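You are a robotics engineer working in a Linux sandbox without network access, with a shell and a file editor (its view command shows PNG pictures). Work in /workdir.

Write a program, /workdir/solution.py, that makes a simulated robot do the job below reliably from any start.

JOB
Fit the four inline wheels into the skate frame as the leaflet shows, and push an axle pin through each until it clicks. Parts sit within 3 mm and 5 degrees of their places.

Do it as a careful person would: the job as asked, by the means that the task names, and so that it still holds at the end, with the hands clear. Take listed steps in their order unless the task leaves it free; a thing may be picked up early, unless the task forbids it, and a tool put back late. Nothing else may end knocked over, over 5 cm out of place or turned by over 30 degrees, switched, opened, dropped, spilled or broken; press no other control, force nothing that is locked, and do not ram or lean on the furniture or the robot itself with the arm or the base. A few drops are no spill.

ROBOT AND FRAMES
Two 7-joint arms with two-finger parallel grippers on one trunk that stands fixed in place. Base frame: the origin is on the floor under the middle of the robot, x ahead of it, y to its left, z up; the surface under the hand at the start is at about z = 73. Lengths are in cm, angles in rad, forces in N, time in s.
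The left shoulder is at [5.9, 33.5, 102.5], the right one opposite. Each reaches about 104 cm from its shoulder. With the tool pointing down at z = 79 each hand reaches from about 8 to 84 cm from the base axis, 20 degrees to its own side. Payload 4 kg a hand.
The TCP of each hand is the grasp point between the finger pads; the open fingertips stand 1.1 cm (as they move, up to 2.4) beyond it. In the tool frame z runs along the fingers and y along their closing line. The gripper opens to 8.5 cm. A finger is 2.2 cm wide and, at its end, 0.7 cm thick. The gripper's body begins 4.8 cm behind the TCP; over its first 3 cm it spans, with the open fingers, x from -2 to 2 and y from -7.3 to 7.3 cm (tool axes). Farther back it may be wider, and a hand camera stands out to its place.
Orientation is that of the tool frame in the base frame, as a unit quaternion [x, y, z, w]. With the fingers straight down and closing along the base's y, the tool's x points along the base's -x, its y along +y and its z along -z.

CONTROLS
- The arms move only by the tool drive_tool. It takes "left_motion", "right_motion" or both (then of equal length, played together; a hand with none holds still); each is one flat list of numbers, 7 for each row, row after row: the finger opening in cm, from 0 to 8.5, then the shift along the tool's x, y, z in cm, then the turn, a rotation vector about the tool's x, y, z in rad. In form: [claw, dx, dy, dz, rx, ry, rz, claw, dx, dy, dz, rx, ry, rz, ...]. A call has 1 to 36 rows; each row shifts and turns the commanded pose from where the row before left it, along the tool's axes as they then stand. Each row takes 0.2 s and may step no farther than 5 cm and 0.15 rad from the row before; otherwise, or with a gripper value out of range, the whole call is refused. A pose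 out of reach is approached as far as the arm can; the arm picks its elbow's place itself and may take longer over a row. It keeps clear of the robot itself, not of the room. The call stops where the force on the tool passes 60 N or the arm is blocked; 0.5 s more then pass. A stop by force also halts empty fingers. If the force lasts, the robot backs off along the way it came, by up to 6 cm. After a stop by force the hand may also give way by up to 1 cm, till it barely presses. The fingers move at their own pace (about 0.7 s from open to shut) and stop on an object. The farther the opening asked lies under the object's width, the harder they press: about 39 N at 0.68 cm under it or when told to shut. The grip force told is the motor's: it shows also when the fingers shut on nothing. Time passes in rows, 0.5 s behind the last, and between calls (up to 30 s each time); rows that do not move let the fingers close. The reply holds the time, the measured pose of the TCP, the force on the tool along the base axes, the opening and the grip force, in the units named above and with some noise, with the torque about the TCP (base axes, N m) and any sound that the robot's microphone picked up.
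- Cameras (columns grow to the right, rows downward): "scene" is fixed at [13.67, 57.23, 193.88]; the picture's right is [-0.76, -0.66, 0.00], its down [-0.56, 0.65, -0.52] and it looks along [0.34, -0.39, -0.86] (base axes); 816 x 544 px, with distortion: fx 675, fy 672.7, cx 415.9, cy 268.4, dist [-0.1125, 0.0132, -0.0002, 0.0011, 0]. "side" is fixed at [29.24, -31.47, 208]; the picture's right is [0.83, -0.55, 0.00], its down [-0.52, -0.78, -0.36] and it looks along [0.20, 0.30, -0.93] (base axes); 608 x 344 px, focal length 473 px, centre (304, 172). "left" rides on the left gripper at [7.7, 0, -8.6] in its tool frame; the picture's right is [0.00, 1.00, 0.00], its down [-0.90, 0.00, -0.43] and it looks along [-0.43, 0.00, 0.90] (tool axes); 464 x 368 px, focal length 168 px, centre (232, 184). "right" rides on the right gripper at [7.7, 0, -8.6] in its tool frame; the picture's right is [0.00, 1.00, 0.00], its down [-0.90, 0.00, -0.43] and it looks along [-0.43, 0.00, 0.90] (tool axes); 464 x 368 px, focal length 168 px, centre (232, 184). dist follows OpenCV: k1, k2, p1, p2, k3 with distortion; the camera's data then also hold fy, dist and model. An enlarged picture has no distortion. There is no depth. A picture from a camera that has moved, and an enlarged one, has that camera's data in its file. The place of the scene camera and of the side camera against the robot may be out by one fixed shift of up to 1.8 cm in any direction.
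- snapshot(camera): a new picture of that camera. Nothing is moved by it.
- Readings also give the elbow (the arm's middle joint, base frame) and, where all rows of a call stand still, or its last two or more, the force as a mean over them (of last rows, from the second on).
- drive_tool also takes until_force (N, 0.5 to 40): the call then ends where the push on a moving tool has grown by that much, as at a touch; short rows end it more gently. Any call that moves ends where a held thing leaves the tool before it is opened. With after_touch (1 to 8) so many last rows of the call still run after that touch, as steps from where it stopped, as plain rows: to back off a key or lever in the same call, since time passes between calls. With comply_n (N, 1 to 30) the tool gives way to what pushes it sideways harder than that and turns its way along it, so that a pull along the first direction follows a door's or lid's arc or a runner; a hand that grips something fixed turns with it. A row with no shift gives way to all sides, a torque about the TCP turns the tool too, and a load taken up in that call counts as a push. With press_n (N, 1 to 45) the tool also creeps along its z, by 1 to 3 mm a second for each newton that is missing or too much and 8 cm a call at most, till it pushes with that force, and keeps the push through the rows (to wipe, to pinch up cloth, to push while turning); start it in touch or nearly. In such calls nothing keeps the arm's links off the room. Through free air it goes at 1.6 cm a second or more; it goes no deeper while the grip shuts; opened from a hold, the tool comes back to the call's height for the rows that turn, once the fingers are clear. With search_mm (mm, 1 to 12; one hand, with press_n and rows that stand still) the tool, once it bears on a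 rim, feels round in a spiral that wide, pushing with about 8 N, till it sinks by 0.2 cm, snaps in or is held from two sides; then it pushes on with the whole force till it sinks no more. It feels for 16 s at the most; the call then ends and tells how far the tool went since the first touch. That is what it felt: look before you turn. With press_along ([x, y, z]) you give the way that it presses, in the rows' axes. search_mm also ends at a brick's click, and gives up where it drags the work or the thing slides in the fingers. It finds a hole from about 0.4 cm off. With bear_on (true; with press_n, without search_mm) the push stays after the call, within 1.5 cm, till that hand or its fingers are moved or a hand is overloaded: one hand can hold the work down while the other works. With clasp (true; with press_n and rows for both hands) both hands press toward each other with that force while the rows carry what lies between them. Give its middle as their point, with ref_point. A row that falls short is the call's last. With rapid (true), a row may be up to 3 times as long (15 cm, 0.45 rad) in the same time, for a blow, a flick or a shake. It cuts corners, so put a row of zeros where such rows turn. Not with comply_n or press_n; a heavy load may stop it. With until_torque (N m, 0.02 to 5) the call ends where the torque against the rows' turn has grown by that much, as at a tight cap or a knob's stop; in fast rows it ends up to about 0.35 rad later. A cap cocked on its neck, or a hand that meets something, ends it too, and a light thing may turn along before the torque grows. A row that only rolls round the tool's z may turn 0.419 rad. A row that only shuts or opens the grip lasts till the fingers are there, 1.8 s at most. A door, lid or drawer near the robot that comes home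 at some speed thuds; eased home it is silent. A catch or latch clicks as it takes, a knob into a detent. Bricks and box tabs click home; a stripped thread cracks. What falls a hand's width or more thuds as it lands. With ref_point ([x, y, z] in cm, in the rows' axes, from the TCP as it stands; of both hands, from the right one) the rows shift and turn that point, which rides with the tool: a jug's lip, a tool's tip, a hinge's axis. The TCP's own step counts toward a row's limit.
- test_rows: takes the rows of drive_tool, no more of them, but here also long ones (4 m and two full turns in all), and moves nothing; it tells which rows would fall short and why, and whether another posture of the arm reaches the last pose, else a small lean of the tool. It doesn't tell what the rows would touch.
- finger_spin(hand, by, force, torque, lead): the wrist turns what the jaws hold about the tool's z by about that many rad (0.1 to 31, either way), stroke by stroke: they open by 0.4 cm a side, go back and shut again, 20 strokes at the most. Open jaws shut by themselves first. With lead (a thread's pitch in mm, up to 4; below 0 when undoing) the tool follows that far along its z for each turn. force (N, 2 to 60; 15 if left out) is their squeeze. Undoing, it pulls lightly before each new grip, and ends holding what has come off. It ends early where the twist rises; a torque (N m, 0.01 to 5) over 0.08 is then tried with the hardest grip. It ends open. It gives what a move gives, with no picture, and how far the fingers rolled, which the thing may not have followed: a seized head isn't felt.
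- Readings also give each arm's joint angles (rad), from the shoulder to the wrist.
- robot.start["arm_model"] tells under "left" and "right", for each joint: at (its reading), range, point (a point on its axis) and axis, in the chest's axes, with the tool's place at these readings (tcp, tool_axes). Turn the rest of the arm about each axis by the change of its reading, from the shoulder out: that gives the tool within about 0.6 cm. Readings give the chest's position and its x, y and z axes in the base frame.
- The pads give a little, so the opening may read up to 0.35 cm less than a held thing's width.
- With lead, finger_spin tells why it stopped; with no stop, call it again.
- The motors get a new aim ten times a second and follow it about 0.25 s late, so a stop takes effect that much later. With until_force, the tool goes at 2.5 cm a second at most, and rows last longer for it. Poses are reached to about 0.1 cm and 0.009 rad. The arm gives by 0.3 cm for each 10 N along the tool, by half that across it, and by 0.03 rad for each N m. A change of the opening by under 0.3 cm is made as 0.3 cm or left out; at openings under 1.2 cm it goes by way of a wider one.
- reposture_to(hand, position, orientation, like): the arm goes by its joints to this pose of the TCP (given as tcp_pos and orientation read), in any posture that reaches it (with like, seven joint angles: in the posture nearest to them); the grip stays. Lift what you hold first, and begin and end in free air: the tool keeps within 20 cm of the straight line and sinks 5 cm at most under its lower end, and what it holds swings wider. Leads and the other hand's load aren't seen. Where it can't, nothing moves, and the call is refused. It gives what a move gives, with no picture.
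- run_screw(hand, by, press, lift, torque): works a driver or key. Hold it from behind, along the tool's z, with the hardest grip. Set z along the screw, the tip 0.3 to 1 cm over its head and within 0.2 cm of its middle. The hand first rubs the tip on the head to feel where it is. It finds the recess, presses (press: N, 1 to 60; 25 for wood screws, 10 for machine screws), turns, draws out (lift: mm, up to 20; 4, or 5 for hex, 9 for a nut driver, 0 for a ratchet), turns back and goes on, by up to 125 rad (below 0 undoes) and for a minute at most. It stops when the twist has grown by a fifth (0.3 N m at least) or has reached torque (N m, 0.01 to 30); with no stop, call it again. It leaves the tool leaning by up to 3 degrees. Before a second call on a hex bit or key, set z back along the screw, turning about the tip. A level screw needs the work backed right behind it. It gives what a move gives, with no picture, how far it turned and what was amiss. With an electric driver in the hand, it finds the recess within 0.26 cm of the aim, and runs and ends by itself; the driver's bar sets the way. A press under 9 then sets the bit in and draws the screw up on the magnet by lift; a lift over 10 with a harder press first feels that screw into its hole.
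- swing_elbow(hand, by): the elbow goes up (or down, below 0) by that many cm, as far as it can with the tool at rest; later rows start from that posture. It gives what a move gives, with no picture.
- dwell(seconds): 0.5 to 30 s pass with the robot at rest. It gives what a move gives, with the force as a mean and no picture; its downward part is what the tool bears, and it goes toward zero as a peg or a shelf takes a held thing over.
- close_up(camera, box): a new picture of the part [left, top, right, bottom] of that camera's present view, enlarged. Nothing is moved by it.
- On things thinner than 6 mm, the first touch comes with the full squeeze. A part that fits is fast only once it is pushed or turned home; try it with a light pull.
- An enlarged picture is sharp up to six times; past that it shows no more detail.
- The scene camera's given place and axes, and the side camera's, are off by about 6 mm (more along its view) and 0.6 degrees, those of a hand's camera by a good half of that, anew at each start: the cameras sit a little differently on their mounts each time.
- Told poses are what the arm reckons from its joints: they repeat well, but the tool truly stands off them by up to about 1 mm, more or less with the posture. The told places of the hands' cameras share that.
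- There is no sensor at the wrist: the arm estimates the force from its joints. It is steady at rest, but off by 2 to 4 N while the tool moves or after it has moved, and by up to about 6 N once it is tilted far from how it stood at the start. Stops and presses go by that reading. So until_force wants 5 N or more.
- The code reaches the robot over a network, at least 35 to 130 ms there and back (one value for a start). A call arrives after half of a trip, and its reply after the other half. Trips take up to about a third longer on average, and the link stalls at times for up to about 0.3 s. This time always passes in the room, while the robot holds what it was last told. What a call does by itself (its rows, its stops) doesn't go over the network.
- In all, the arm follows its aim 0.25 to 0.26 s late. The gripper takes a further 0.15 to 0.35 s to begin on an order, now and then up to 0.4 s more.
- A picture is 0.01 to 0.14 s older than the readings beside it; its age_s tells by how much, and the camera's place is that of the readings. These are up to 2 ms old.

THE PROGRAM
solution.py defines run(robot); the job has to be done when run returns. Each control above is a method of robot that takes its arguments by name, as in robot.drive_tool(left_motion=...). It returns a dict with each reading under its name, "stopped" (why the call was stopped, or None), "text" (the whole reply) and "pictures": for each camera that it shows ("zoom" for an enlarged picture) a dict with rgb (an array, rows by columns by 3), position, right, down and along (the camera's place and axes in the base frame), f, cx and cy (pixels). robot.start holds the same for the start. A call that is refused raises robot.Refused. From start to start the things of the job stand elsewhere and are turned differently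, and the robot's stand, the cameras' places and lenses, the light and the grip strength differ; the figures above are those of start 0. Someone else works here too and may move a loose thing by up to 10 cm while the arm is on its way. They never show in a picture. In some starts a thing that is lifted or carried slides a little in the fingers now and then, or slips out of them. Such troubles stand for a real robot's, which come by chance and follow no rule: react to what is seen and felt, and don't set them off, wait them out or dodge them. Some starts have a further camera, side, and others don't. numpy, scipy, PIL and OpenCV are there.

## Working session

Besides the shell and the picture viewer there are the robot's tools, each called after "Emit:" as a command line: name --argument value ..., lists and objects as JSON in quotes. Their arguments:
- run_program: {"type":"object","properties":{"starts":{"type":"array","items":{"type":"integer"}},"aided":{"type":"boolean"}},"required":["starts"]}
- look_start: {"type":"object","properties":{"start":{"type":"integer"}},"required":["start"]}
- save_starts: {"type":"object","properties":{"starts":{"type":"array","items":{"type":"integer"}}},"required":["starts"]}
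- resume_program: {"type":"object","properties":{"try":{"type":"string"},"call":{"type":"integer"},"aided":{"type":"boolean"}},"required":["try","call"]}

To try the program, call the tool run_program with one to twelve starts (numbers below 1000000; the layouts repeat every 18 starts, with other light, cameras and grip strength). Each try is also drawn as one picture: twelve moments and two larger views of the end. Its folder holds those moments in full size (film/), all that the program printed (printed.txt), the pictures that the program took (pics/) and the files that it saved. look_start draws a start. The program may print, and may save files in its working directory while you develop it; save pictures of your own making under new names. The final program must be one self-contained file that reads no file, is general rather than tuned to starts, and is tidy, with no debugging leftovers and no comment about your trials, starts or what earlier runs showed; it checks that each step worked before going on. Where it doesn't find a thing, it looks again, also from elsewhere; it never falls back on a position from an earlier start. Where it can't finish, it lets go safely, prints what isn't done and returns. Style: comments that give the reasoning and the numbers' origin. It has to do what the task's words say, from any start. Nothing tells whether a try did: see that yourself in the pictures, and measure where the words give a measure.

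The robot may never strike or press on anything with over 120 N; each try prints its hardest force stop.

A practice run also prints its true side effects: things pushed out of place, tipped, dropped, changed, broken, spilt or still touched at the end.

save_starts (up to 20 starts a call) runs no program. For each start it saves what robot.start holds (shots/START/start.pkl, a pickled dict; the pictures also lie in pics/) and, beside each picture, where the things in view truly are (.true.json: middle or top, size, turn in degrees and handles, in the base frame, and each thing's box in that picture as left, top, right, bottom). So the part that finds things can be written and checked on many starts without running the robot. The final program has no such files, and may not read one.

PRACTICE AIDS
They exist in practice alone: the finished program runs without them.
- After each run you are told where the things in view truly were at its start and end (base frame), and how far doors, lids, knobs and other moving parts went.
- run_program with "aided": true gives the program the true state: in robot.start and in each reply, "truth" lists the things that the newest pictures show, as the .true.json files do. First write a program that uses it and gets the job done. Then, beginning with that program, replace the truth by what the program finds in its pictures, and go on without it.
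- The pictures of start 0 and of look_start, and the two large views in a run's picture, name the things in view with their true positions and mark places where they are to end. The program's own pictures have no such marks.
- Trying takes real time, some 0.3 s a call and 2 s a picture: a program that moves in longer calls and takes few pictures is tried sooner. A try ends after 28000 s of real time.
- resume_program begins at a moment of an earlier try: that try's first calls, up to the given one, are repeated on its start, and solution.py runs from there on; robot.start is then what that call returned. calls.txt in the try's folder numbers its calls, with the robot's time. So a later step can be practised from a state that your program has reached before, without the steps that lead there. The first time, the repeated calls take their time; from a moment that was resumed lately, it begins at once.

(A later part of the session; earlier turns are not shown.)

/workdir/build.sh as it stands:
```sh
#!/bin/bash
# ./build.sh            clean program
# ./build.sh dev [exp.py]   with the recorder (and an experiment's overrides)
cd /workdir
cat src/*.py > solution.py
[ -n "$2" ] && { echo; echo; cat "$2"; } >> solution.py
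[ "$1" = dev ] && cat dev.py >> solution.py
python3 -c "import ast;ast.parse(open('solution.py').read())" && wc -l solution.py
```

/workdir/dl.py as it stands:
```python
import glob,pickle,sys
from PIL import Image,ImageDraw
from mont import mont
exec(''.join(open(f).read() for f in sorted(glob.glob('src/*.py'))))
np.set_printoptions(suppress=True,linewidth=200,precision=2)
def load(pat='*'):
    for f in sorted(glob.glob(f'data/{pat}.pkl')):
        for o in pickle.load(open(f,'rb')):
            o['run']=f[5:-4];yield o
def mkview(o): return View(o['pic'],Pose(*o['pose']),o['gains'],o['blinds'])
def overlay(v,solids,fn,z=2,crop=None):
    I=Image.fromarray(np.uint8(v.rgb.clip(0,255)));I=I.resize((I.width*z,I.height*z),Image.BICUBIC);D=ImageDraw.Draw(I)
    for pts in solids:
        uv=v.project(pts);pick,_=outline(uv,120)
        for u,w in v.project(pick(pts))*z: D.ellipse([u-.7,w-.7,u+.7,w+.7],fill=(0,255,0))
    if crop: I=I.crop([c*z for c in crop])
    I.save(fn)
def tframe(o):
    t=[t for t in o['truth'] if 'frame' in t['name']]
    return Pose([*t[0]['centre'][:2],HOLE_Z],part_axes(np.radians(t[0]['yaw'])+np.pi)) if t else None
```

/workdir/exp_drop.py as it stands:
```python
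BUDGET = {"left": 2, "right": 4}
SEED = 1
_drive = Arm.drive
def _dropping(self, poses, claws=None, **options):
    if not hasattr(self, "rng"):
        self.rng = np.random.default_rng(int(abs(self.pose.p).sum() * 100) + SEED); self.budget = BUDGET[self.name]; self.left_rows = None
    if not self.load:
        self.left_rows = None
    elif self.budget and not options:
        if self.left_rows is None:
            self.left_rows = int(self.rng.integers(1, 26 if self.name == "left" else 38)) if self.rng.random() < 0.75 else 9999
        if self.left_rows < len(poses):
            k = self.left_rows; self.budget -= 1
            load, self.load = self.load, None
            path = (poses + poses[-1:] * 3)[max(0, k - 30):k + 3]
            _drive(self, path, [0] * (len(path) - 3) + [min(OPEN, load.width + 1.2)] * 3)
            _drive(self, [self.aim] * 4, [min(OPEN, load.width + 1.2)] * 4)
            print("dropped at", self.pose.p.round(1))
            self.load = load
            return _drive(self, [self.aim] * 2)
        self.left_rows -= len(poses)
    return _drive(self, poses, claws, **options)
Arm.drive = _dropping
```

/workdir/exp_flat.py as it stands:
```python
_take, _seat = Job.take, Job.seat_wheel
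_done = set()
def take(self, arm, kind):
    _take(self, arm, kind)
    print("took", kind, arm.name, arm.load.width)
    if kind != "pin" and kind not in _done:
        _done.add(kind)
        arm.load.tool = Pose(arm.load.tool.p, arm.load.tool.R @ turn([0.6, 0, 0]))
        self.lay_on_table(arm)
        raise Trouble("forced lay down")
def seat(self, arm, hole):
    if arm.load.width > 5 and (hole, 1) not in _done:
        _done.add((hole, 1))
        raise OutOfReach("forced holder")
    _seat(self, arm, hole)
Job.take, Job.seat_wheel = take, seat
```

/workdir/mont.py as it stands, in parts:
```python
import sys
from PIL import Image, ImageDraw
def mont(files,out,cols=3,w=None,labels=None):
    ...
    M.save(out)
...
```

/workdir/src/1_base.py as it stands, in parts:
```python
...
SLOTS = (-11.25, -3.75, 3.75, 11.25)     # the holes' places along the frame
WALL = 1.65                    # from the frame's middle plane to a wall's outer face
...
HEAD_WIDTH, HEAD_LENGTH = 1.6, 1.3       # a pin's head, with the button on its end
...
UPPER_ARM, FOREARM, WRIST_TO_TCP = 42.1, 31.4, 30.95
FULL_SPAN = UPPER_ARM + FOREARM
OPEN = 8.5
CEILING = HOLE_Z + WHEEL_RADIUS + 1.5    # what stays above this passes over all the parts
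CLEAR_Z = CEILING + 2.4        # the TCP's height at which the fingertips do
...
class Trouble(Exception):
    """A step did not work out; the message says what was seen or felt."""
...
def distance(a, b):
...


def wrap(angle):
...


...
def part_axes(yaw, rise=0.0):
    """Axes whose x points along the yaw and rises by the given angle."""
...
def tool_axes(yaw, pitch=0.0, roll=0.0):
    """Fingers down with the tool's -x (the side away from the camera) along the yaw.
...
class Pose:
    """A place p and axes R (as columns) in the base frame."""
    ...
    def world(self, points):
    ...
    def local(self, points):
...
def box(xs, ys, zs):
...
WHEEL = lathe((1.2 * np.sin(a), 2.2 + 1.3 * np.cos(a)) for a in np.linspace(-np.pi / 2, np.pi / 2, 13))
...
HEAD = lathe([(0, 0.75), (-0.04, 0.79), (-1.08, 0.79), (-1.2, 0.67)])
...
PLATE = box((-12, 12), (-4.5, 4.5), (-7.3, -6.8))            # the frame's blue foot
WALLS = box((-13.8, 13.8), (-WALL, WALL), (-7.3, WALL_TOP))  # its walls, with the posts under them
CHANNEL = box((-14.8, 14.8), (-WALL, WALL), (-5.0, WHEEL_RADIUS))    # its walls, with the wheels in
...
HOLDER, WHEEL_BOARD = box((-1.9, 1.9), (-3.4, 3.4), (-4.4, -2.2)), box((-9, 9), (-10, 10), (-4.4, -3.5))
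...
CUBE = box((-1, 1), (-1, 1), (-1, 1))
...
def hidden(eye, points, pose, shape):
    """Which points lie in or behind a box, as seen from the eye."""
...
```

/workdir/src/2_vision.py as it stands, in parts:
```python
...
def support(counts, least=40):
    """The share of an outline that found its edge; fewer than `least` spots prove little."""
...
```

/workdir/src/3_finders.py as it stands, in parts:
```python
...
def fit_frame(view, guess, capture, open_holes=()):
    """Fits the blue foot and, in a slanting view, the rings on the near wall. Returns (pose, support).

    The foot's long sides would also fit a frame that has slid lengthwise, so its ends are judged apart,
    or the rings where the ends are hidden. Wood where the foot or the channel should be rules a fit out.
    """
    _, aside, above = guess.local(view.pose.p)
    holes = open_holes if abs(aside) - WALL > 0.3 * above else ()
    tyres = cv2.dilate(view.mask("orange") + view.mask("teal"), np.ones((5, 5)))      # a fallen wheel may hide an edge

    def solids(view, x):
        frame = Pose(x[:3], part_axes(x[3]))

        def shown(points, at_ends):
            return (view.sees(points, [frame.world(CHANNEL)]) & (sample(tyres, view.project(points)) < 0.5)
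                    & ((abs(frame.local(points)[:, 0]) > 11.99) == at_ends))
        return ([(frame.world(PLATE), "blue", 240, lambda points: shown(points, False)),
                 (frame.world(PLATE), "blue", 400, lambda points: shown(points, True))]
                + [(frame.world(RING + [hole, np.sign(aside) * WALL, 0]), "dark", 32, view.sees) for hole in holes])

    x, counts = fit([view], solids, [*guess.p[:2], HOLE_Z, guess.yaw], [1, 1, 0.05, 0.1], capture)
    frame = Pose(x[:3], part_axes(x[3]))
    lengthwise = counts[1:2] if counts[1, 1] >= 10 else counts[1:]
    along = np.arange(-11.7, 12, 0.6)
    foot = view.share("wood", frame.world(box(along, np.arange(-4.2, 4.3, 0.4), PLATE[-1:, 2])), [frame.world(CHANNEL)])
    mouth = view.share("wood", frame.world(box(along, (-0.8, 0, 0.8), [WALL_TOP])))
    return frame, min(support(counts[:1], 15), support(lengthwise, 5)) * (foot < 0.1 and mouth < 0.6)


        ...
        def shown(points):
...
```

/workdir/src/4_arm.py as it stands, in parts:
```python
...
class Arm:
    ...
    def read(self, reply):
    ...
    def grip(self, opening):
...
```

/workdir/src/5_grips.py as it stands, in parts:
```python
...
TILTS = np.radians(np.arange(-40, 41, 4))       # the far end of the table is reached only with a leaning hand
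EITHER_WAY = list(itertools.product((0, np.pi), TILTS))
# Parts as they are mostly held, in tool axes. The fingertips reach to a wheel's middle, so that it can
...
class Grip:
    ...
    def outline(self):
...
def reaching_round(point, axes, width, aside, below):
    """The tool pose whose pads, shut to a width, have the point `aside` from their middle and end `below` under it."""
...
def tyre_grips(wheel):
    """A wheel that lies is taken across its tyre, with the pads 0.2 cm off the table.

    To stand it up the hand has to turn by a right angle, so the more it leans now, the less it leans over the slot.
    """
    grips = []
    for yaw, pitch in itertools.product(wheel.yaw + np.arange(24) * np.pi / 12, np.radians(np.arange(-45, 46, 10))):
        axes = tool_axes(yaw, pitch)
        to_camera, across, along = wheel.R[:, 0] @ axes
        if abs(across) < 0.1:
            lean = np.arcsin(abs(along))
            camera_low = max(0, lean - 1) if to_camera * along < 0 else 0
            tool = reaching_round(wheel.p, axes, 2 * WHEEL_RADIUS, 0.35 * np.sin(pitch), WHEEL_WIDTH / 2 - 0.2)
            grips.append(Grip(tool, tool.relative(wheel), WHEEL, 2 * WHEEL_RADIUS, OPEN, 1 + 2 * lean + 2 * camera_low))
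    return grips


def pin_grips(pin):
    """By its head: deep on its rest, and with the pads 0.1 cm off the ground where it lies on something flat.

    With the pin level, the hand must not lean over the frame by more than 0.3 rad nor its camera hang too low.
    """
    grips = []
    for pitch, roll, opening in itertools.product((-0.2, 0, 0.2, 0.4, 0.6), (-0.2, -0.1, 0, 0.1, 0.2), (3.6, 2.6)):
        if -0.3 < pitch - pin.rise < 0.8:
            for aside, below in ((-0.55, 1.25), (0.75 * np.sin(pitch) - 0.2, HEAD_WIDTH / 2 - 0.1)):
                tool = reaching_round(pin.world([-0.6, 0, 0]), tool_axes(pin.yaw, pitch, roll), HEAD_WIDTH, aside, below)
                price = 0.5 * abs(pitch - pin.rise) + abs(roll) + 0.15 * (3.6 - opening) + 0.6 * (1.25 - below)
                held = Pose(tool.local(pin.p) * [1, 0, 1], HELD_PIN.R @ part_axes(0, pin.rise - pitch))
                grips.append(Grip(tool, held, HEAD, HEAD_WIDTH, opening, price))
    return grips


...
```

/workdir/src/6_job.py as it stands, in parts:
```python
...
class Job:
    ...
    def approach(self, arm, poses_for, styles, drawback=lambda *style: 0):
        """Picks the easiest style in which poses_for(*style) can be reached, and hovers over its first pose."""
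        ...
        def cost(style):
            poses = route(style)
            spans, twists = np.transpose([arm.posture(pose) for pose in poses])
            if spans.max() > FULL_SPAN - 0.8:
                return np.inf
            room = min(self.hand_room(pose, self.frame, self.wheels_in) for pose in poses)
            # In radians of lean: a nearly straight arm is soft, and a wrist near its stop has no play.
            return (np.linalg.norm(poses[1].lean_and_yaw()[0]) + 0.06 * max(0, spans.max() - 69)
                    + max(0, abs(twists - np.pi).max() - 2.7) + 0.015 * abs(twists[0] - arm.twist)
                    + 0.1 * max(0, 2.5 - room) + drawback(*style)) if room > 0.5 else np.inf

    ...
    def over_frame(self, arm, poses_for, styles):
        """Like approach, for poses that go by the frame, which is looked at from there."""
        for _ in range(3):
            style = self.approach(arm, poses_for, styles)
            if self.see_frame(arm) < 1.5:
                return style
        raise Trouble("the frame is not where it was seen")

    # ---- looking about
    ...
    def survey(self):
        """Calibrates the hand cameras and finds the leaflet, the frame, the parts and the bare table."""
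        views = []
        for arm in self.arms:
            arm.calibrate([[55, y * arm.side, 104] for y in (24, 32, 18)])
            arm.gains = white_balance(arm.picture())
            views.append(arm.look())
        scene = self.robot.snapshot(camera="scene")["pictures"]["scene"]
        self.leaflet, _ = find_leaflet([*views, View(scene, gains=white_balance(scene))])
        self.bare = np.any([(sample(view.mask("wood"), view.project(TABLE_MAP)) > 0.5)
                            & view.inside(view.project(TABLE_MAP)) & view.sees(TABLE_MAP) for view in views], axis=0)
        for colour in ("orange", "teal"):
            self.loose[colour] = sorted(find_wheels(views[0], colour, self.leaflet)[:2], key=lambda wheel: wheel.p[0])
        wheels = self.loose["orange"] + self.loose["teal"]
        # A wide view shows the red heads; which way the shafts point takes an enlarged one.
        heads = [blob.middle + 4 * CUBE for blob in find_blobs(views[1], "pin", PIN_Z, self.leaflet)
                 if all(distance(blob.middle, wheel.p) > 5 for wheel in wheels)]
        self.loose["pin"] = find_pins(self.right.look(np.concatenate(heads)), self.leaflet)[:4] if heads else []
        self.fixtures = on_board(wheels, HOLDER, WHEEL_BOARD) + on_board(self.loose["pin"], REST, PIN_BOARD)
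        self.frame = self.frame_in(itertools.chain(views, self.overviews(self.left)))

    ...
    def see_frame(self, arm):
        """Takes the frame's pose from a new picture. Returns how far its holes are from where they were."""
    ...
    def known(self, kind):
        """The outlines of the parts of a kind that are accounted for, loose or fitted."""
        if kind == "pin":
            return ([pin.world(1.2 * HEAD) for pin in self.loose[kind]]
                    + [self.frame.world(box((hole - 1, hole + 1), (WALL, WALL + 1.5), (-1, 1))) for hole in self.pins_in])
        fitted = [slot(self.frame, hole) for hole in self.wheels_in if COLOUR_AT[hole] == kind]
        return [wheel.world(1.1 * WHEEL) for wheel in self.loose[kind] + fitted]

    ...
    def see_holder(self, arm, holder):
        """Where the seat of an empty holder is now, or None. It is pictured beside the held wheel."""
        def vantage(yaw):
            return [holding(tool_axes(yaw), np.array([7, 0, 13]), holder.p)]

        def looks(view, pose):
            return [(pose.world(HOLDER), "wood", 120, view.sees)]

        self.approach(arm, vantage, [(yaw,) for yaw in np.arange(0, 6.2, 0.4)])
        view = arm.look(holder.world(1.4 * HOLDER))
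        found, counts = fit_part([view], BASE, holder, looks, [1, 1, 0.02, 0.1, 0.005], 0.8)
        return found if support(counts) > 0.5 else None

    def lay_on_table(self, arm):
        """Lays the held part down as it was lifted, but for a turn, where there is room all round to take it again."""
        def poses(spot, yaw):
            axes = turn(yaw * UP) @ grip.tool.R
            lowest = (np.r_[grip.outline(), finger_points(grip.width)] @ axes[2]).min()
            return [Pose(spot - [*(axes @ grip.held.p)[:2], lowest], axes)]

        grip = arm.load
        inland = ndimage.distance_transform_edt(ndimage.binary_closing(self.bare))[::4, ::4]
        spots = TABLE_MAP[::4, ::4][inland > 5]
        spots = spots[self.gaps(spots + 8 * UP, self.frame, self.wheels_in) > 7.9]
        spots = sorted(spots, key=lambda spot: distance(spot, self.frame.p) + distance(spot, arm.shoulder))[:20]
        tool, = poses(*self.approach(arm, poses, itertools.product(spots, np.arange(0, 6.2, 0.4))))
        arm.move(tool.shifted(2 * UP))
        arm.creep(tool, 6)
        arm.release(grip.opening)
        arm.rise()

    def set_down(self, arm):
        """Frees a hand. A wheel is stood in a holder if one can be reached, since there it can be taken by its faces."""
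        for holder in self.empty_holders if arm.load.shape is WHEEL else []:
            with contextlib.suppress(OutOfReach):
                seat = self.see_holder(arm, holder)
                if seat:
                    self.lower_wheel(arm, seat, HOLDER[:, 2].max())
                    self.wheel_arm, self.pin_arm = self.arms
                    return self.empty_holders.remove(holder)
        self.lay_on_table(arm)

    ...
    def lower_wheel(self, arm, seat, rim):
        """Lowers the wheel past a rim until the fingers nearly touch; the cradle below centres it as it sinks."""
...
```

```bash
cd /workdir && cat > tf2.py <<'EOF'
exec(open('dl.py').read())
from multiprocessing import Pool
import time
_fit=fit
def fit(*a):
    global CNT
    x,CNT=_fit(*a); return x,CNT
def job(f):
    R=[]
    for o in load(f):
        t=tframe(o)
        if o['who']!='see_frame' or not t: continue
        v=mkview(o);rng=np.random.default_rng(o['k']);holes=[h for h in SLOTS if h not in o['pins_in']]
        t=Pose(t.p,part_axes(t.yaw+np.pi*(abs(wrap(t.yaw-Pose(*o['frame']).yaw))>1.5)))
        f,s=fit_frame(v,Pose(t.p+[*rng.normal(0,.1,2),0],part_axes(t.yaw+rng.normal(0,.005))),.6,holes);c=CNT.tolist();bad=[]
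        if o['k']%3==0:
            for d in([1.5,0],[-1.5,0],[4,0],[-4,0],[7.5,0],[-7.5,0]):
                g,sg=fit_frame(v,Pose(t.world([*d,0]),t.R),.6,holes)
                if sg>.62 and abs(t.local(g.p)[0])>.6: bad.append((d[0],round(sg,2),CNT.tolist()))
        R.append((o['run'],o['k'],o['who2'],s,t.local(f.p)[:2],c,bad))
    return R
if __name__=='__main__':
    t0=time.time();R=sum(Pool(2).map(job,[f[5:-4] for f in sorted(glob.glob('data/02[4-9]_*'))],1),[])
    O=[r for r in R if r[2]=='over_frame']; E=np.array([r[4] for r in O if r[3]>.62])
    print(len(R),len(O),'weak',sum(r[3]<.62 for r in O),'err',E.std(0),abs(E).max(0),round(time.time()-t0))
    seen=set()
    for r in O:
        if r[3]<.7 and (r[0],round(r[3],1)) not in seen: seen.add((r[0],round(r[3],1)));print('WEAK',r[0],r[1],round(r[3],2),r[4],r[5])
    for r in R:
        if r[6]: print('FALSE',r[0],r[1],r[2],r[6][:2])
EOF
timeout 570 python3 tf2.py
```

```text
643 463 weak 67 err [0.06 0.06] [0.25 0.24] 57
WEAK 024_start11 217 0.69 [-0.04 -0.04] [[78, 87], [22, 32]]
WEAK 027_start7 143 0.5 [ 0.03 -0.08] [[155, 155], [4, 8]]
WEAK 027_start8 88 0.6 [ 0.1  -0.12] [[85, 85], [3, 3]]
WEAK 029_start11 118 0.0 [ 0.06 -0.04] [[28, 28], [0, 0]]
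WEAK 029_start11 125 0.6 [-0.02 -0.06] [[89, 89], [3, 3]]
WEAK 029_start11 143 0.4 [-0.04 -0.06] [[89, 89], [2, 2]]
WEAK 029_start7 97 0.2 [ 0.07 -0.01] [[84, 84], [1, 1]]
WEAK 029_start7 104 0.4 [-0.06 -0.05] [[85, 85], [2, 2]]
WEAK 029_start7 125 0.6 [-0.06 -0.05] [[90, 90], [3, 4]]
WEAK 029_start7 199 0.0 [-0.12 -0.03] [[82, 82], [0, 1]]
FALSE 025_start12 270 over_frame [(4, np.float64(0.88), [[68, 77], [8, 8]])]
FALSE 025_start17 240 over_frame [(-4, np.float64(0.9), [[71, 76], [9, 10]])]
FALSE 027_start2 333 over_frame [(4, np.float64(0.64), [[68, 81], [7, 11]])]
FALSE 028_start14 318 over_frame [(-4, np.float64(0.87), [[66, 76], [10, 10]])]
FALSE 029_start11 363 over_frame [(1.5, np.float64(0.67), [[124, 124], [12, 18]])]
FALSE 029_start11 444 search [(7.5, np.float64(0.78), [[25, 32], [0, 3], [32, 32], [3, 3], [0, 0], [0, 0]])]
FALSE 029_start2 393 over_frame [(4, np.float64(0.64), [[67, 80], [7, 11]])]
```

```bash
cd /workdir && python3 - <<'EOF'
def sub(path, old, new):
    s=open(path).read(); assert s.count(old)==1, (path, old[:60], s.count(old)); open(path,'w').write(s.replace(old,new))
F,J,B,G='src/3_finders.py','src/6_job.py','src/1_base.py','src/5_grips.py'
sub(B,'''WALLS = box(''','''PLATE_ENDS = [box((9 * end, 12 * end), (-4.5, 4.5), (-7.3, -6.8)) for end in (-1, 1)]
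WALLS = box(''')
sub(F,'''        return ([(frame.world(PLATE), "blue", 240, lambda points: shown(points, False)),
                 (frame.world(PLATE), "blue", 400, lambda points: shown(points, True))]
''','''        return ([(frame.world(PLATE), "blue", 240, lambda points: shown(points, False))]
                + [(frame.world(end), "blue", 150, lambda points: shown(points, True)) for end in PLATE_ENDS]
''')
sub(F,'''    lengthwise = counts[1:2] if counts[1, 1] >= 10 else counts[1:]''','''    lengthwise = counts[1:3] if counts[1:3, 1].sum() >= 10 else counts[1:]''')
EOF
timeout 570 python3 tf2.py
```

```text
643 463 weak 3 err [0.06 0.06] [0.25 0.24] 58
WEAK 029_start11 118 0.0 [ 0.06 -0.04] [[28, 28], [0, 0], [0, 0]]
WEAK 029_start7 132 0.58 [ 0.01 -0.04] [[91, 91], [7, 12], [0, 0]]
WEAK 029_start7 280 0.67 [-0.06 -0.02] [[84, 84], [8, 12], [0, 0]]
FALSE 024_start8 111 over_frame [(-1.5, np.float64(0.77), [[88, 88], [0, 0], [10, 13]])]
FALSE 025_start12 270 over_frame [(4, np.float64(0.88), [[68, 77], [0, 0], [13, 13]])]
FALSE 029_start11 363 over_frame [(1.5, np.float64(0.63), [[124, 124], [12, 19], [0, 0]])]
FALSE 029_start7 273 over_frame [(1.5, np.float64(0.67), [[77, 77], [8, 12], [0, 0]])]
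FALSE 029_start7 294 over_frame [(1.5, np.float64(0.69), [[85, 85], [9, 13], [0, 0]])]
FALSE 029_start7 315 over_frame [(1.5, np.float64(0.71), [[78, 78], [10, 14], [0, 0]])]
FALSE 029_start7 435 over_frame [(1.5, np.float64(0.64), [[76, 76], [7, 11], [0, 0]])]
```

```bash
cd /workdir && python3 - <<'EOF'
def sub(path, old, new):
    s=open(path).read(); assert s.count(old)==1, (path, old[:60], s.count(old)); open(path,'w').write(s.replace(old,new))
F,J,B,G='src/3_finders.py','src/6_job.py','src/1_base.py','src/5_grips.py'
sub(J,'''        for _ in range(3):
            style = self.approach(arm, poses_for, styles)
            if self.see_frame(arm) < 1.5:
                return style
        raise Trouble("the frame is not where it was seen")
''','''        blind = []      # styles in which too little of the frame showed, though it had not moved
        for _ in range(4):
            before = self.frame
            style = self.approach(arm, poses_for, styles, lambda *style: sum(distance(style, b) < 0.25 for b in blind))
            if self.see_frame(arm) < 1.5:
                return style
            if distance(self.frame.p, before.p) < 1:
                blind.append(style)
        raise Trouble("the frame is not where it was seen")
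''')
sub(G,'with the pads 0.2 cm off the table','with the pads 0.1 cm off the table')
sub(G,'WHEEL_WIDTH / 2 - 0.2)','WHEEL_WIDTH / 2 - 0.1)')
EOF
awk 'length>120{print FILENAME": "FNR": "length}' src/*.py; ./build.sh dev exp_flat.py
```

```text
src/3_finders.py: 196: 123
src/3_finders.py: 243: 122
src/5_grips.py: 78: 121
src/6_job.py: 32: 122
src/6_job.py: 175: 122
src/6_job.py: 211: 121
src/6_job.py: 273: 122
src/6_job.py: 317: 127
src/6_job.py: 384: 121
1625 solution.py
```

Emit:
run_program --starts '[7,11,6,0]' --aided true

```text
start 7: the program ran to its end; ended at 777 s after 388 calls; force stops 0; side effects: none; picture: runs/030_start7/film.png
truly, at the start (base frame, cm): skate frame middle [61.3, 8.7, 77.4], turned -21.0 degrees; orange inline wheel middle [60.2, 40.4, 77.4], turned -89.0 degrees; teal inline wheel middle [50.6, 40.3, 77.4], turned -89.0 degrees; teal inline wheel middle [60.4, 30.0, 77.4], turned -89.0 degrees; orange inline wheel middle [50.8, 29.9, 77.4], turned -89.0 degrees; axle pin middle [53.0, -17.4, 75.3], turned -58.0 degrees; axle pin middle [55.5, -21.5, 75.3], turned -58.0 degrees; axle pin middle [58.1, -25.6, 75.3], turned -58.0 degrees; axle pin middle [60.6, -29.6, 75.3], turned -58.0 degrees; axle pin board middle [55.8, -24.1, 74.2], turned -58.0 degrees; skate wheel board middle [55.5, 35.1, 74.1], turned -89.0 degrees
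truly, at the end (base frame, cm): skate frame middle [61.3, 8.7, 77.4], turned -21.0 degrees; orange inline wheel middle [50.8, 12.8, 80.6], turned 159.0 degrees; teal inline wheel middle [56.0, 30.5, 75.7], turned 28.0 degrees; teal inline wheel middle [68.4, 29.9, 74.2], turned -90.0 degrees; orange inline wheel middle [71.8, 4.7, 80.6], turned -21.0 degrees; axle pin middle [53.0, -17.4, 75.3], turned -58.0 degrees; axle pin middle [55.5, -21.5, 75.3], turned -58.0 degrees; axle pin middle [58.1, -25.6, 75.3], turned -58.0 degrees; axle pin middle [60.6, -29.6, 75.3], turned -58.0 degrees; skate wheel board middle [55.5, 35.1, 74.1], turned -89.0 degrees; axle pin board middle [55.8, -24.1, 74.2], turned -58.0 degrees
took orange left 2.4
Trouble: forced lay down.
took orange left 7.0
Trouble: forced holder.
took orange right 7.0
took orange left 2.4
took teal left 2.4
Trouble: forced lay down.
Trouble: the teal wheel is not where it was seen.
took teal left 7.0
Trouble: forced holder.
Trouble: the left hand did not arrive: it fell short.
Trouble: the left hand did not arrive: it fell short.
Trouble: the left hand did not arrive: it fell short.
Trouble: the left hand did not arrive: it fell short.
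Trouble: the left hand did not arrive: it fell short.
Trouble: the left hand did not arrive: it fell short.
Trouble: the left hand did not arrive: it fell short.
Trouble: the left hand did not arrive: it fell short.
Trouble: the left hand did not arrive: it fell short.
Trouble: the left hand did not arrive: it fell short.
Trouble: the left hand did not arrive: it fell short.
Trouble: the left hand did not arrive: it fell short.
Trouble: the left hand did not arrive: it fell short.
Not done: 2 wheels are not in the frame and 4 pins have not clicked home.
Trouble: the left hand did not arrive: it fell short.
Trouble: the left hand did not arrive: it fell short.
Trouble: the left hand did not arrive: it fell short.
Trouble: the left hand did not arrive: it fell short.
Trouble: the left hand did not arrive: it fell short.
Trouble: the left hand did not arrive: it fell short.
Trouble: the left hand did not arrive: it fell short.
Trouble: the left hand did not arrive: it fell short.
Trouble: the left hand did not arrive: it fell short.
Trouble: the part has slipped out of the left hand.
calls 388 pictures 79

start 11: the program ran to its end; ended at 686 s after 446 calls; force stops 0; side effects: none; picture: runs/030_start11/film.png
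truly, at the start (base frame, cm): skate frame middle [71.5, 2.0, 77.4], turned -14.0 degrees; orange inline wheel middle [70.5, 27.2, 77.4], turned -115.0 degrees; teal inline wheel middle [61.8, 31.2, 77.4], turned -115.0 degrees; teal inline wheel middle [66.1, 17.7, 77.4], turned -115.0 degrees; orange inline wheel middle [57.4, 21.8, 77.4], turned -115.0 degrees; axle pin middle [60.2, -25.5, 75.3], turned -102.0 degrees; axle pin middle [59.2, -30.2, 75.3], turned -102.0 degrees; axle pin middle [58.1, -34.9, 75.3], turned -102.0 degrees; axle pin middle [57.1, -39.6, 75.3], turned -102.0 degrees; axle pin board middle [57.5, -32.3, 74.2], turned -102.0 degrees; skate wheel board middle [63.9, 24.5, 74.1], turned -115.0 degrees
truly, at the end (base frame, cm): skate frame middle [65.5, 2.1, 77.4], turned -14.0 degrees; orange inline wheel middle [54.6, 4.9, 80.6], turned 166.0 degrees; teal inline wheel middle [69.1, 1.2, 80.6], turned -14.0 degrees; teal inline wheel middle [61.9, 3.1, 80.6], turned -14.0 degrees; orange inline wheel middle [76.4, -0.7, 80.6], turned -15.0 degrees; axle pin middle [54.5, 4.4, 80.7], turned -14.0 degrees; axle pin middle [61.7, 2.5, 80.6], turned -14.0 degrees; axle pin middle [69.0, 0.7, 80.6], turned -14.0 degrees; axle pin middle [76.3, -1.2, 80.6], turned -15.0 degrees; axle pin board middle [57.5, -32.3, 74.2], turned -102.0 degrees
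took orange left 2.4
Trouble: forced lay down.
took orange left 7.0
Trouble: forced holder.
took orange left 2.4
took orange left 2.4
Trouble: the part has slipped out of the left hand.
took teal left 2.4
Trouble: forced lay down.
took teal left 7.0
Trouble: forced holder.
took teal left 2.4
took teal left 2.4
took pin right 1.6
took pin right 1.6
took pin right 1.6
took pin right 1.6
All four wheels are in the frame and all four pins have clicked home.
calls 446 pictures 117

start 6: the program ran to its end; ended at 587 s after 395 calls; force stops 0; side effects: none; picture: runs/030_start6/film.png
truly, at the start (base frame, cm): skate frame middle [66.1, -5.8, 77.4], turned -14.0 degrees; orange inline wheel middle [66.5, 27.8, 77.4], turned -88.0 degrees; teal inline wheel middle [56.9, 27.5, 77.4], turned -88.0 degrees; teal inline wheel middle [66.9, 17.4, 77.4], turned -88.0 degrees; orange inline wheel middle [57.3, 17.1, 77.4], turned -88.0 degrees; axle pin middle [68.4, -24.4, 75.3], turned -73.0 degrees; axle pin middle [69.8, -28.9, 75.3], turned -73.0 degrees; axle pin middle [71.2, -33.5, 75.3], turned -73.0 degrees; axle pin middle [72.6, -38.1, 75.3], turned -73.0 degrees; skate wheel board middle [61.9, 22.5, 74.1], turned -88.0 degrees; axle pin board middle [69.4, -31.6, 74.2], turned -73.0 degrees
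truly, at the end (base frame, cm): skate frame middle [63.0, -4.4, 77.4], turned -14.0 degrees; orange inline wheel middle [52.1, -1.7, 80.6], turned 166.0 degrees; teal inline wheel middle [66.6, -5.2, 80.6], turned 167.0 degrees; teal inline wheel middle [59.4, -3.5, 80.6], turned 166.0 degrees; orange inline wheel middle [73.9, -7.0, 80.6], turned 166.0 degrees; axle pin middle [51.9, -2.2, 80.7], turned -14.0 degrees; axle pin middle [59.2, -4.0, 80.7], turned -14.0 degrees; axle pin middle [66.5, -5.7, 80.6], turned -14.0 degrees; axle pin middle [73.8, -7.5, 80.6], turned -14.0 degrees
took orange left 2.4
Trouble: forced lay down.
took orange left 7.0
Trouble: forced holder.
took orange left 2.4
took orange left 2.4
took teal left 2.4
Trouble: forced lay down.
took teal left 7.0
Trouble: forced holder.
took teal left 2.4
took teal left 2.4
took pin right 1.6
took pin right 1.6
took pin right 1.6
took pin right 1.6
All four wheels are in the frame and all four pins have clicked home.
calls 395 pictures 104

start 0: the program ran to its end; ended at 1023 s after 645 calls; force stops 0; side effects: sk wheel1 on the floor; picture: runs/030_start0/film.png
truly, at the start (base frame, cm): skate frame middle [71.1, 9.9, 77.4], turned 165.0 degrees; orange inline wheel middle [70.0, 39.1, 77.4], turned -91.0 degrees; teal inline wheel middle [60.5, 39.3, 77.4], turned -91.0 degrees; teal inline wheel middle [69.9, 28.7, 77.4], turned -91.0 degrees; orange inline wheel middle [60.3, 28.9, 77.4], turned -91.0 degrees; axle pin middle [63.6, -21.6, 75.3], turned -112.0 degrees; axle pin middle [61.8, -26.1, 75.3], turned -112.0 degrees; axle pin middle [60.0, -30.5, 75.3], turned -112.0 degrees; axle pin middle [58.1, -34.9, 75.3], turned -112.0 degrees; axle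 pin board middle [59.8, -27.9, 74.2], turned -112.0 degrees; skate wheel board middle [65.2, 34.0, 74.1], turned -91.0 degrees
truly, at the end (base frame, cm): skate frame middle [62.1, -2.1, 77.4], turned 173.0 degrees; orange inline wheel middle [73.3, -3.4, 80.6], turned 173.0 degrees; teal inline wheel middle [14.2, 399.9, 3.5], turned -89.0 degrees; teal inline wheel middle [58.4, -1.7, 80.6], turned -7.0 degrees; orange inline wheel middle [50.9, -0.8, 80.6], turned -6.0 degrees; axle pin middle [63.6, -21.6, 75.3], turned -112.0 degrees; axle pin middle [61.8, -26.1, 75.3], turned -112.0 degrees; axle pin middle [60.0, -30.5, 75.3], turned -112.0 degrees; axle pin middle [58.1, -34.9, 75.3], turned -112.0 degrees; axle pin board middle [59.8, -27.9, 74.2], turned -112.0 degrees; skate wheel board middle [65.4, 34.3, 74.1], turned -92.0 degrees
took orange left 2.4
Trouble: forced lay down.
took orange left 7.0
Trouble: forced holder.
took orange left 2.4
took orange left 2.4
took teal left 2.4
Trouble: forced lay down.
took teal left 7.0
Trouble: forced holder.
Trouble: the part has slipped out of the left hand.
Trouble: the right hand finds no way to its goal.
took teal left 2.4
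Trouble: the wheel stuck above its seat.
Trouble: the left hand finds no loose teal wheel.
Trouble: the right hand finds no loose teal wheel.
Trouble: the left hand finds no loose teal wheel.
Trouble: the right hand finds no loose teal wheel.
Trouble: the left hand finds no loose teal wheel.
Trouble: the right hand finds no loose teal wheel.
Trouble: the left hand finds no loose teal wheel.
Trouble: the right hand finds no loose teal wheel.
Trouble: the left hand finds no loose teal wheel.
Trouble: the right hand did not arrive: it fell short.
Trouble: the right hand finds no loose teal wheel.
Trouble: the left hand finds no loose teal wheel.
Trouble: the right hand finds no loose teal wheel.
Trouble: the left hand did not arrive: it fell short.
Trouble: the left hand finds no loose teal wheel.
Trouble: the right hand finds no loose teal wheel.
Not done: 1 wheels are not in the frame and 4 pins have not clicked home.
calls 645 pictures 212
```

```bash
cd /workdir; UPTO=260 python3 rp.py runs/030_start7 -m 2>&1 | awk '/took teal left 7.0/{f=1} f' | head -42 | cut -c1-190; echo; python3 rp.py runs/030_start0 -m 2>&1 | awk '/took teal left 7.0/{f=1} f' | head -16 | cut -c1-190
```

```text
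took teal left 7.0
Trouble: forced holder.
  #190 t276.8 left [53.29, 36.24, 90.39] F[0.0, -0.1, -0.1] o6.95 g38.8 rows16   
  #190 style [1.2] span 51.3 twist 1.32
  #193 t281.5 left [50.33, 29.83, 89.41] F[1.1, 2.6, -1.3] o6.95 g38.4 rows18   
  #193 style [3.14, 2.65] span 26.2 twist 0.64
  #194 t283.8 left [50.49, 29.82, 82.81] F[1.4, 2.2, -1.5] o6.95 g38.1 rows12   
Trouble: the left hand did not arrive: it fell short.
  #195 t285.6 left [50.44, 29.78, 89.54] F[1.0, 2.6, -2.3] o6.95 g38.6 rows6   
  #196 t290.1 left [45.68, 29.32, 109.78] F[2.5, 1.2, -2.4] o6.95 g38.9 rows7   
  #199 t299.5 left [55.64, 34.93, 90.36] F[-0.9, 0.8, -0.8] o6.95 g38.9 rows10   
  #199 style [0.8] span 53.4 twist 1.06
  #202 t304.2 left [50.32, 29.96, 89.37] F[1.4, 3.0, -1.7] o6.95 g38.9 rows15   
  #202 style [3.14, 2.65] span 26.3 twist 0.81
  #203 t306.6 left [50.48, 29.97, 82.84] F[1.8, 1.6, -1.6] o6.95 g38.0 rows12   
Trouble: the left hand did not arrive: it fell short.
  #204 t308.4 left [50.43, 29.98, 89.41] F[2.3, 2.0, -1.1] o6.95 g38.2 rows6   
  #205 t312.9 left [45.84, 29.33, 109.67] F[2.3, 2.1, -1.2] o6.95 g38.2 rows7   
  #208 t322.2 left [55.69, 34.79, 90.42] F[-0.4, -0.5, -1.7] o6.95 g38.5 rows10   
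  #208 style [0.8] span 53.4 twist 1.06
  #211 t326.7 left [50.34, 29.84, 89.46] F[1.7, 1.7, -1.6] o6.95 g38.4 rows15   
  #211 style [3.14, 2.65] span 26.2 twist 0.73
  #212 t328.9 left [50.52, 29.84, 83.67] F[1.3, 2.1, -2.3] o6.95 g38.5 rows12   
Trouble: the left hand did not arrive: it fell short.
  #213 t330.5 left [50.4, 29.8, 89.44] F[1.3, 2.4, -2.5] o6.95 g38.6 rows5   
  #214 t335.6 left [45.53, 29.28, 109.69] F[1.2, 1.3, -2.1] o6.95 g38.2 rows7   
  #217 t345.2 left [55.71, 34.75, 90.38] F[-0.3, -0.8, -1.3] o6.95 g38.1 rows10   
  #217 style [0.8] span 53.4 twist 1.05
  #220 t349.6 left [50.4, 29.86, 89.43] F[1.1, 1.7, -1.8] o6.95 g38.1 rows15   
  #220 style [3.14, 2.65] span 26.3 twist 0.73
  #221 t351.9 left [50.43, 29.89, 83.66] F[1.5, 1.4, -0.9] o6.95 g38.5 rows12   
Trouble: the left hand did not arrive: it fell short.
  #222 t353.5 left [50.32, 29.85, 89.47] F[0.8, 2.1, -1.3] o6.95 g38.1 rows5   
  #223 t358.6 left [45.63, 29.3, 109.72] F[1.4, 1.9, -2.0] o6.95 g38.0 rows7   
  #226 t368.1 left [55.65, 34.87, 90.36] F[-0.5, -1.4, -0.4] o6.95 g38.4 rows10   
  #226 style [0.8] span 53.4 twist 1.06
  #229 t372.7 left [50.37, 29.88, 89.41] F[0.9, 2.1, -2.0] o6.95 g38.4 rows15   
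  #229 style [3.14, 2.65] span 26.3 twist 0.76
  #230 t375.0 left [50.46, 29.91, 82.81] F[0.9, 1.5, -1.8] o6.95 g38.2 rows12   
Trouble: the left hand did not arrive: it fell short.
  #231 t376.8 left [50.46, 29.87, 89.47] F[0.8, 0.7, -2.6] o6.95 g37.7 rows6   
  #232 t381.4 left [45.79, 29.25, 109.79] F[0.8, 2.7, -0.9] o6.95 g38.5 rows7   

took teal left 7.0
Trouble: forced holder.
  #183 t263.9 left [55.96, 23.64, 90.45] F[-0.2, 0.5, 0.0] o5.83 g1.2 rows12  stopped in row 11 (left hand): the held thing left the tool; the commanded pose is now the measured one thud
Trouble: the part has slipped out of the left hand.
== mount_wheel (-3.75,) #184 t263.9
  #185 fit_frame [62.13 -2.06 80.6 ] -6.6 sup 0.00 moved [0.   0.   0.01] | err [0.03 0.04] 0.4 label ok
  #187 t270.3 left [34.96, 50.02, 102.03] F[1.7, -0.8, -0.7] o0.0 g27.9 rows14   
  #190 t274.0 right [54.89, -23.87, 104.1] F[2.1, 0.2, 1.1] o8.53 g0.1 rows14   
  #194 t275.6 right [54.88, -23.89, 104.11] F[2.1, 0.3, 1.1] o8.53 g0.1 rows3   
  #197 t278.5 right [55.8, -1.89, 104.21] F[1.1, -0.1, 1.1] o8.53 g0.0 rows10   
  #200 t286.6 right [52.93, -32.78, 104.08] F[1.6, 2.6, 2.4] o8.53 g0.0 rows36   
  #201 t290.2 right [51.97, -43.95, 103.98] F[1.5, 0.7, 2.8] o8.53 g0.0 rows15   
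  #204 t298.2 right [50.39, 0.07, 104.23] F[1.2, 1.0, 2.2] o8.53 g0.1 rows36   
  #205 t301.9 right [49.8, 15.98, 104.24] F[2.1, 0.4, 3.3] o8.53 g0.0 rows15   
  #208 t305.9 right [64.03, -21.91, 104.11] F[1.2, 0.4, 2.4] o8.53 g0.0 rows16   
Trouble: the right hand finds no way to its goal.
```

```bash
cd /workdir && python3 - <<'EOF'
import pickle
s,log=pickle.load(open('/workdir/runs/030_start7/log.pkl','rb'))
last=None
for i,(n,k,r) in enumerate(log,1):
    if isinstance(r,str): print(i,n,r); continue
    if i>140 and n in('close_up','snapshot') and r.get('truth'):
        t=[(x['centre'],x['tilt']) for x in r['truth'] if 'teal' in x['name']]
        if t!=last: print(i,t); last=t
    if i>140 and n=='drive_tool' and (r['stopped'] or 'heard' in r): print(i,r['left_tcp_pos'],r['stopped'],r.get('heard'))
EOF
python3 - <<'EOF'
def sub(path, old, new):
    s=open(path).read(); assert s.count(old)==1, (path, old[:60], s.count(old)); open(path,'w').write(s.replace(old,new))
J,B='/workdir/src/6_job.py','/workdir/src/1_base.py'
sub(J,'''            if spans.max() > FULL_SPAN - 0.8:''','''            if spans.max() > FULL_SPAN - 0.8 or spans.min() < LEAST_SPAN:''')
sub(B,'''FULL_SPAN = UPPER_ARM + FOREARM
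''','''FULL_SPAN = UPPER_ARM + FOREARM
LEAST_SPAN = 32                # from shoulder to wrist, with the elbow still 0.25 rad from its stop
''')
sub(J,'''        for holder in self.empty_holders if arm.load.shape is WHEEL else []:
            with contextlib.suppress(OutOfReach):
                seat = self.see_holder(arm, holder)
                if seat:
                    self.lower_wheel(arm, seat, HOLDER[:, 2].max())
                    self.wheel_arm, self.pin_arm = self.arms
                    return self.empty_holders.remove(holder)
''','''        while arm.load.shape is WHEEL and self.empty_holders:
            with contextlib.suppress(OutOfReach):
                seat = self.see_holder(arm, self.empty_holders.pop())
                if seat:
                    self.lower_wheel(arm, seat, HOLDER[:, 2].max())
                    self.wheel_arm, self.pin_arm = self.arms
                    return
''')
import numpy as np
print(2.53073-np.arccos((32**2-42.1**2-31.4**2)/(2*42.1*31.4)))
EOF
```

```text
141 [([50.6, 40.3, 77.4], 90), ([60.3, 30.0, 77.4], 90)]
155 [([47.7, 2.5, 74.2], 0), ([60.3, 30.0, 77.4], 90)]
169 [([48.9, -3.3, 74.2], 0), ([60.3, 30.0, 77.4], 90)]
191 [([53.4, 36.6, 89.4], 48), ([60.3, 30.0, 77.4], 90)]
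200 [([55.9, 35.2, 89.4], 48), ([60.3, 30.0, 77.4], 90)]
209 [([56.0, 35.1, 89.5], 52), ([60.3, 30.0, 77.4], 90)]
227 [([55.7, 34.9, 89.5], 51), ([60.3, 30.0, 77.4], 90)]
236 [([55.7, 34.8, 89.5], 50), ([60.3, 30.0, 77.4], 90)]
245 [([55.7, 34.9, 89.5], 50), ([60.3, 30.0, 77.4], 90)]
254 [([55.7, 34.8, 89.6], 51), ([60.3, 30.0, 77.4], 90)]
263 [([55.5, 34.7, 89.4], 48), ([60.3, 30.0, 77.4], 90)]
272 [([55.5, 34.8, 89.6], 47), ([60.3, 30.0, 77.4], 90)]
281 [([55.6, 34.8, 89.5], 47), ([60.3, 30.0, 77.4], 90)]
290 [([55.4, 34.8, 89.5], 47), ([60.3, 30.0, 77.4], 90)]
299 [([55.5, 34.5, 89.6], 47), ([60.3, 30.0, 77.4], 90)]
308 [([55.5, 34.6, 89.4], 47), ([60.3, 30.0, 77.4], 90)]
317 [([55.6, 34.7, 89.5], 43), ([60.3, 30.0, 77.4], 90)]
326 [([55.4, 34.7, 89.4], 42), ([60.3, 30.0, 77.4], 90)]
335 [([55.5, 34.6, 89.5], 42), ([60.3, 30.0, 77.4], 90)]
344 [([55.4, 34.7, 89.4], 43), ([60.3, 30.0, 77.4], 90)]
353 [([55.3, 34.5, 89.4], 40), ([60.3, 30.0, 77.4], 90)]
362 [([55.3, 34.5, 89.4], 36), ([60.3, 30.0, 77.4], 90)]
380 [([55.3, 34.5, 89.5], 36), ([60.3, 30.0, 77.4], 90)]
385 [48.17, 29.62, 99.44] stopped in row 4 (left hand): the held thing left the tool; the commanded pose is now the measured one thud
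0.24443454862213487
```

```bash
cd /workdir && awk 'length>120{print FILENAME": "FNR": "$0}' src/*.py
```

```text
src/3_finders.py: 196:     """Patches that could be a pin's head (2 cm2 from above) or a wheel of that colour (14 to 38 cm2), if partly hidden."""
src/3_finders.py: 243:     """A wheel's pose, however it lies, and its support. One in a slot shows too little to be guessed from its outline."""
src/5_grips.py: 78:                 tool = reaching_round(pin.world([-0.6, 0, 0]), tool_axes(pin.yaw, pitch, roll), HEAD_WIDTH, aside, below)
src/6_job.py: 32:         """How far points lie from the table and all that stands on it, with the frame there and wheels at those holes."""
src/6_job.py: 175:                     + [self.frame.world(box((hole - 1, hole + 1), (WALL, WALL + 1.5), (-1, 1))) for hole in self.pins_in])
src/6_job.py: 211:             self.approach(arm, vantage, itertools.product(np.arange(0, 6.2, 0.4), (-0.5, -0.25, 0, 0.25, 0.5)), drawback)
src/6_job.py: 273:             way = [Pose(self.frame.p + s * np.array([dx, dy, 0]), part_axes(self.frame.yaw + s * spin)) for s in (0.5, 1)]
src/6_job.py: 317:             failures = sum(distance(grip.tool.world(5 * CUBE), tool.world(5 * CUBE)).max() < 1.5 for tool in self.failed_grips)
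src/6_job.py: 384:         """Frees a hand. A wheel is stood in a holder if one can be reached, since there it can be taken by its faces."""
```

```bash
cd /workdir && python3 - <<'EOF'
def sub(path, old, new):
    s=open(path).read(); assert s.count(old)==1, (path, old[:60], s.count(old)); open(path,'w').write(s.replace(old,new))
F,J,G='src/3_finders.py','src/6_job.py','src/5_grips.py'
sub(F,'''"""Patches that could be a pin's head (2 cm2 from above) or a wheel of that colour (14 to 38 cm2), if partly hidden."""''',
 '''"""Patches that could be a pin's head (2 cm2) or a wheel of that colour (14 to 38 cm2), if partly hidden."""''')
sub(F,'''"""A wheel's pose, however it lies, and its support. One in a slot shows too little to be guessed from its outline."""''',
 '''"""A wheel's pose, however it lies, and its support. One in a slot shows too little to guess from its outline."""''')
sub(G,'''            for aside, below in ((-0.55, 1.25), (0.75 * np.sin(pitch) - 0.2, HEAD_WIDTH / 2 - 0.1)):
                tool = reaching_round(pin.world([-0.6, 0, 0]), tool_axes(pin.yaw, pitch, roll), HEAD_WIDTH, aside, below)
''','''            axes = tool_axes(pin.yaw, pitch, roll)
            for aside, below in ((-0.55, 1.25), (0.75 * np.sin(pitch) - 0.2, HEAD_WIDTH / 2 - 0.1)):
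                tool = reaching_round(pin.world([-0.6, 0, 0]), axes, HEAD_WIDTH, aside, below)
''')
sub(J,'''"""How far points lie from the table and all that stands on it, with the frame there and wheels at those holes."""''',
 '''"""How far points lie from the table and all on it, with the frame there and wheels at those holes."""''')
sub(J,'''            return ([pin.world(1.2 * HEAD) for pin in self.loose[kind]]
                    + [self.frame.world(box((hole - 1, hole + 1), (WALL, WALL + 1.5), (-1, 1))) for hole in self.pins_in])
''','''            fitted = [box((hole - 1, hole + 1), (WALL, WALL + 1.5), (-1, 1)) for hole in self.pins_in]
            return [pin.world(1.2 * HEAD) for pin in self.loose[kind]] + [self.frame.world(head) for head in fitted]
''')
sub(J,'''        views = []
        for _ in range(2):
            self.approach(arm, vantage, itertools.product(np.arange(0, 6.2, 0.4), (-0.5, -0.25, 0, 0.25, 0.5)), drawback)
''','''        views = []
        for _ in range(2):
            self.approach(arm, vantage, itertools.product(YAWS, (-0.5, -0.25, 0, 0.25, 0.5)), drawback)
''')
sub(J,'''[(yaw,) for yaw in np.arange(0, 6.2, 0.4)]''','''[(yaw,) for yaw in YAWS]''')
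sub(J,'''itertools.product(spots, np.arange(0, 6.2, 0.4))''','''itertools.product(spots, YAWS)''')
sub(G,'''EITHER_WAY = ''','''YAWS = np.arange(0, 6.2, 0.4)
EITHER_WAY = ''')
sub(J,'''            way = [Pose(self.frame.p + s * np.array([dx, dy, 0]), part_axes(self.frame.yaw + s * spin)) for s in (0.5, 1)]
''','''            way = [Pose(self.frame.p + [s * dx, s * dy, 0], part_axes(self.frame.yaw + s * spin)) for s in (0.5, 1)]
''')
sub(J,'''            failures = sum(distance(grip.tool.world(5 * CUBE), tool.world(5 * CUBE)).max() < 1.5 for tool in self.failed_grips)
''','''            failures = sum(distance(grip.tool.world(5 * CUBE), tool.world(5 * CUBE)).max() < 1.5
                           for tool in self.failed_grips)
''')
sub(J,'''"""Frees a hand. A wheel is stood in a holder if one can be reached, since there it can be taken by its faces."""''',
 '''"""Frees a hand. A wheel is stood in a holder if one can be reached, where its faces can be gripped."""''')
EOF
awk 'length>120{print FILENAME": "FNR}' src/*.py; sed -i 's/^SEED = 1/SEED = 2/; s/^BUDGET = .*/BUDGET = {"left": 2, "right": 2}/' exp_drop.py; ./build.sh dev exp_drop.py
```

```text
1636 solution.py
```

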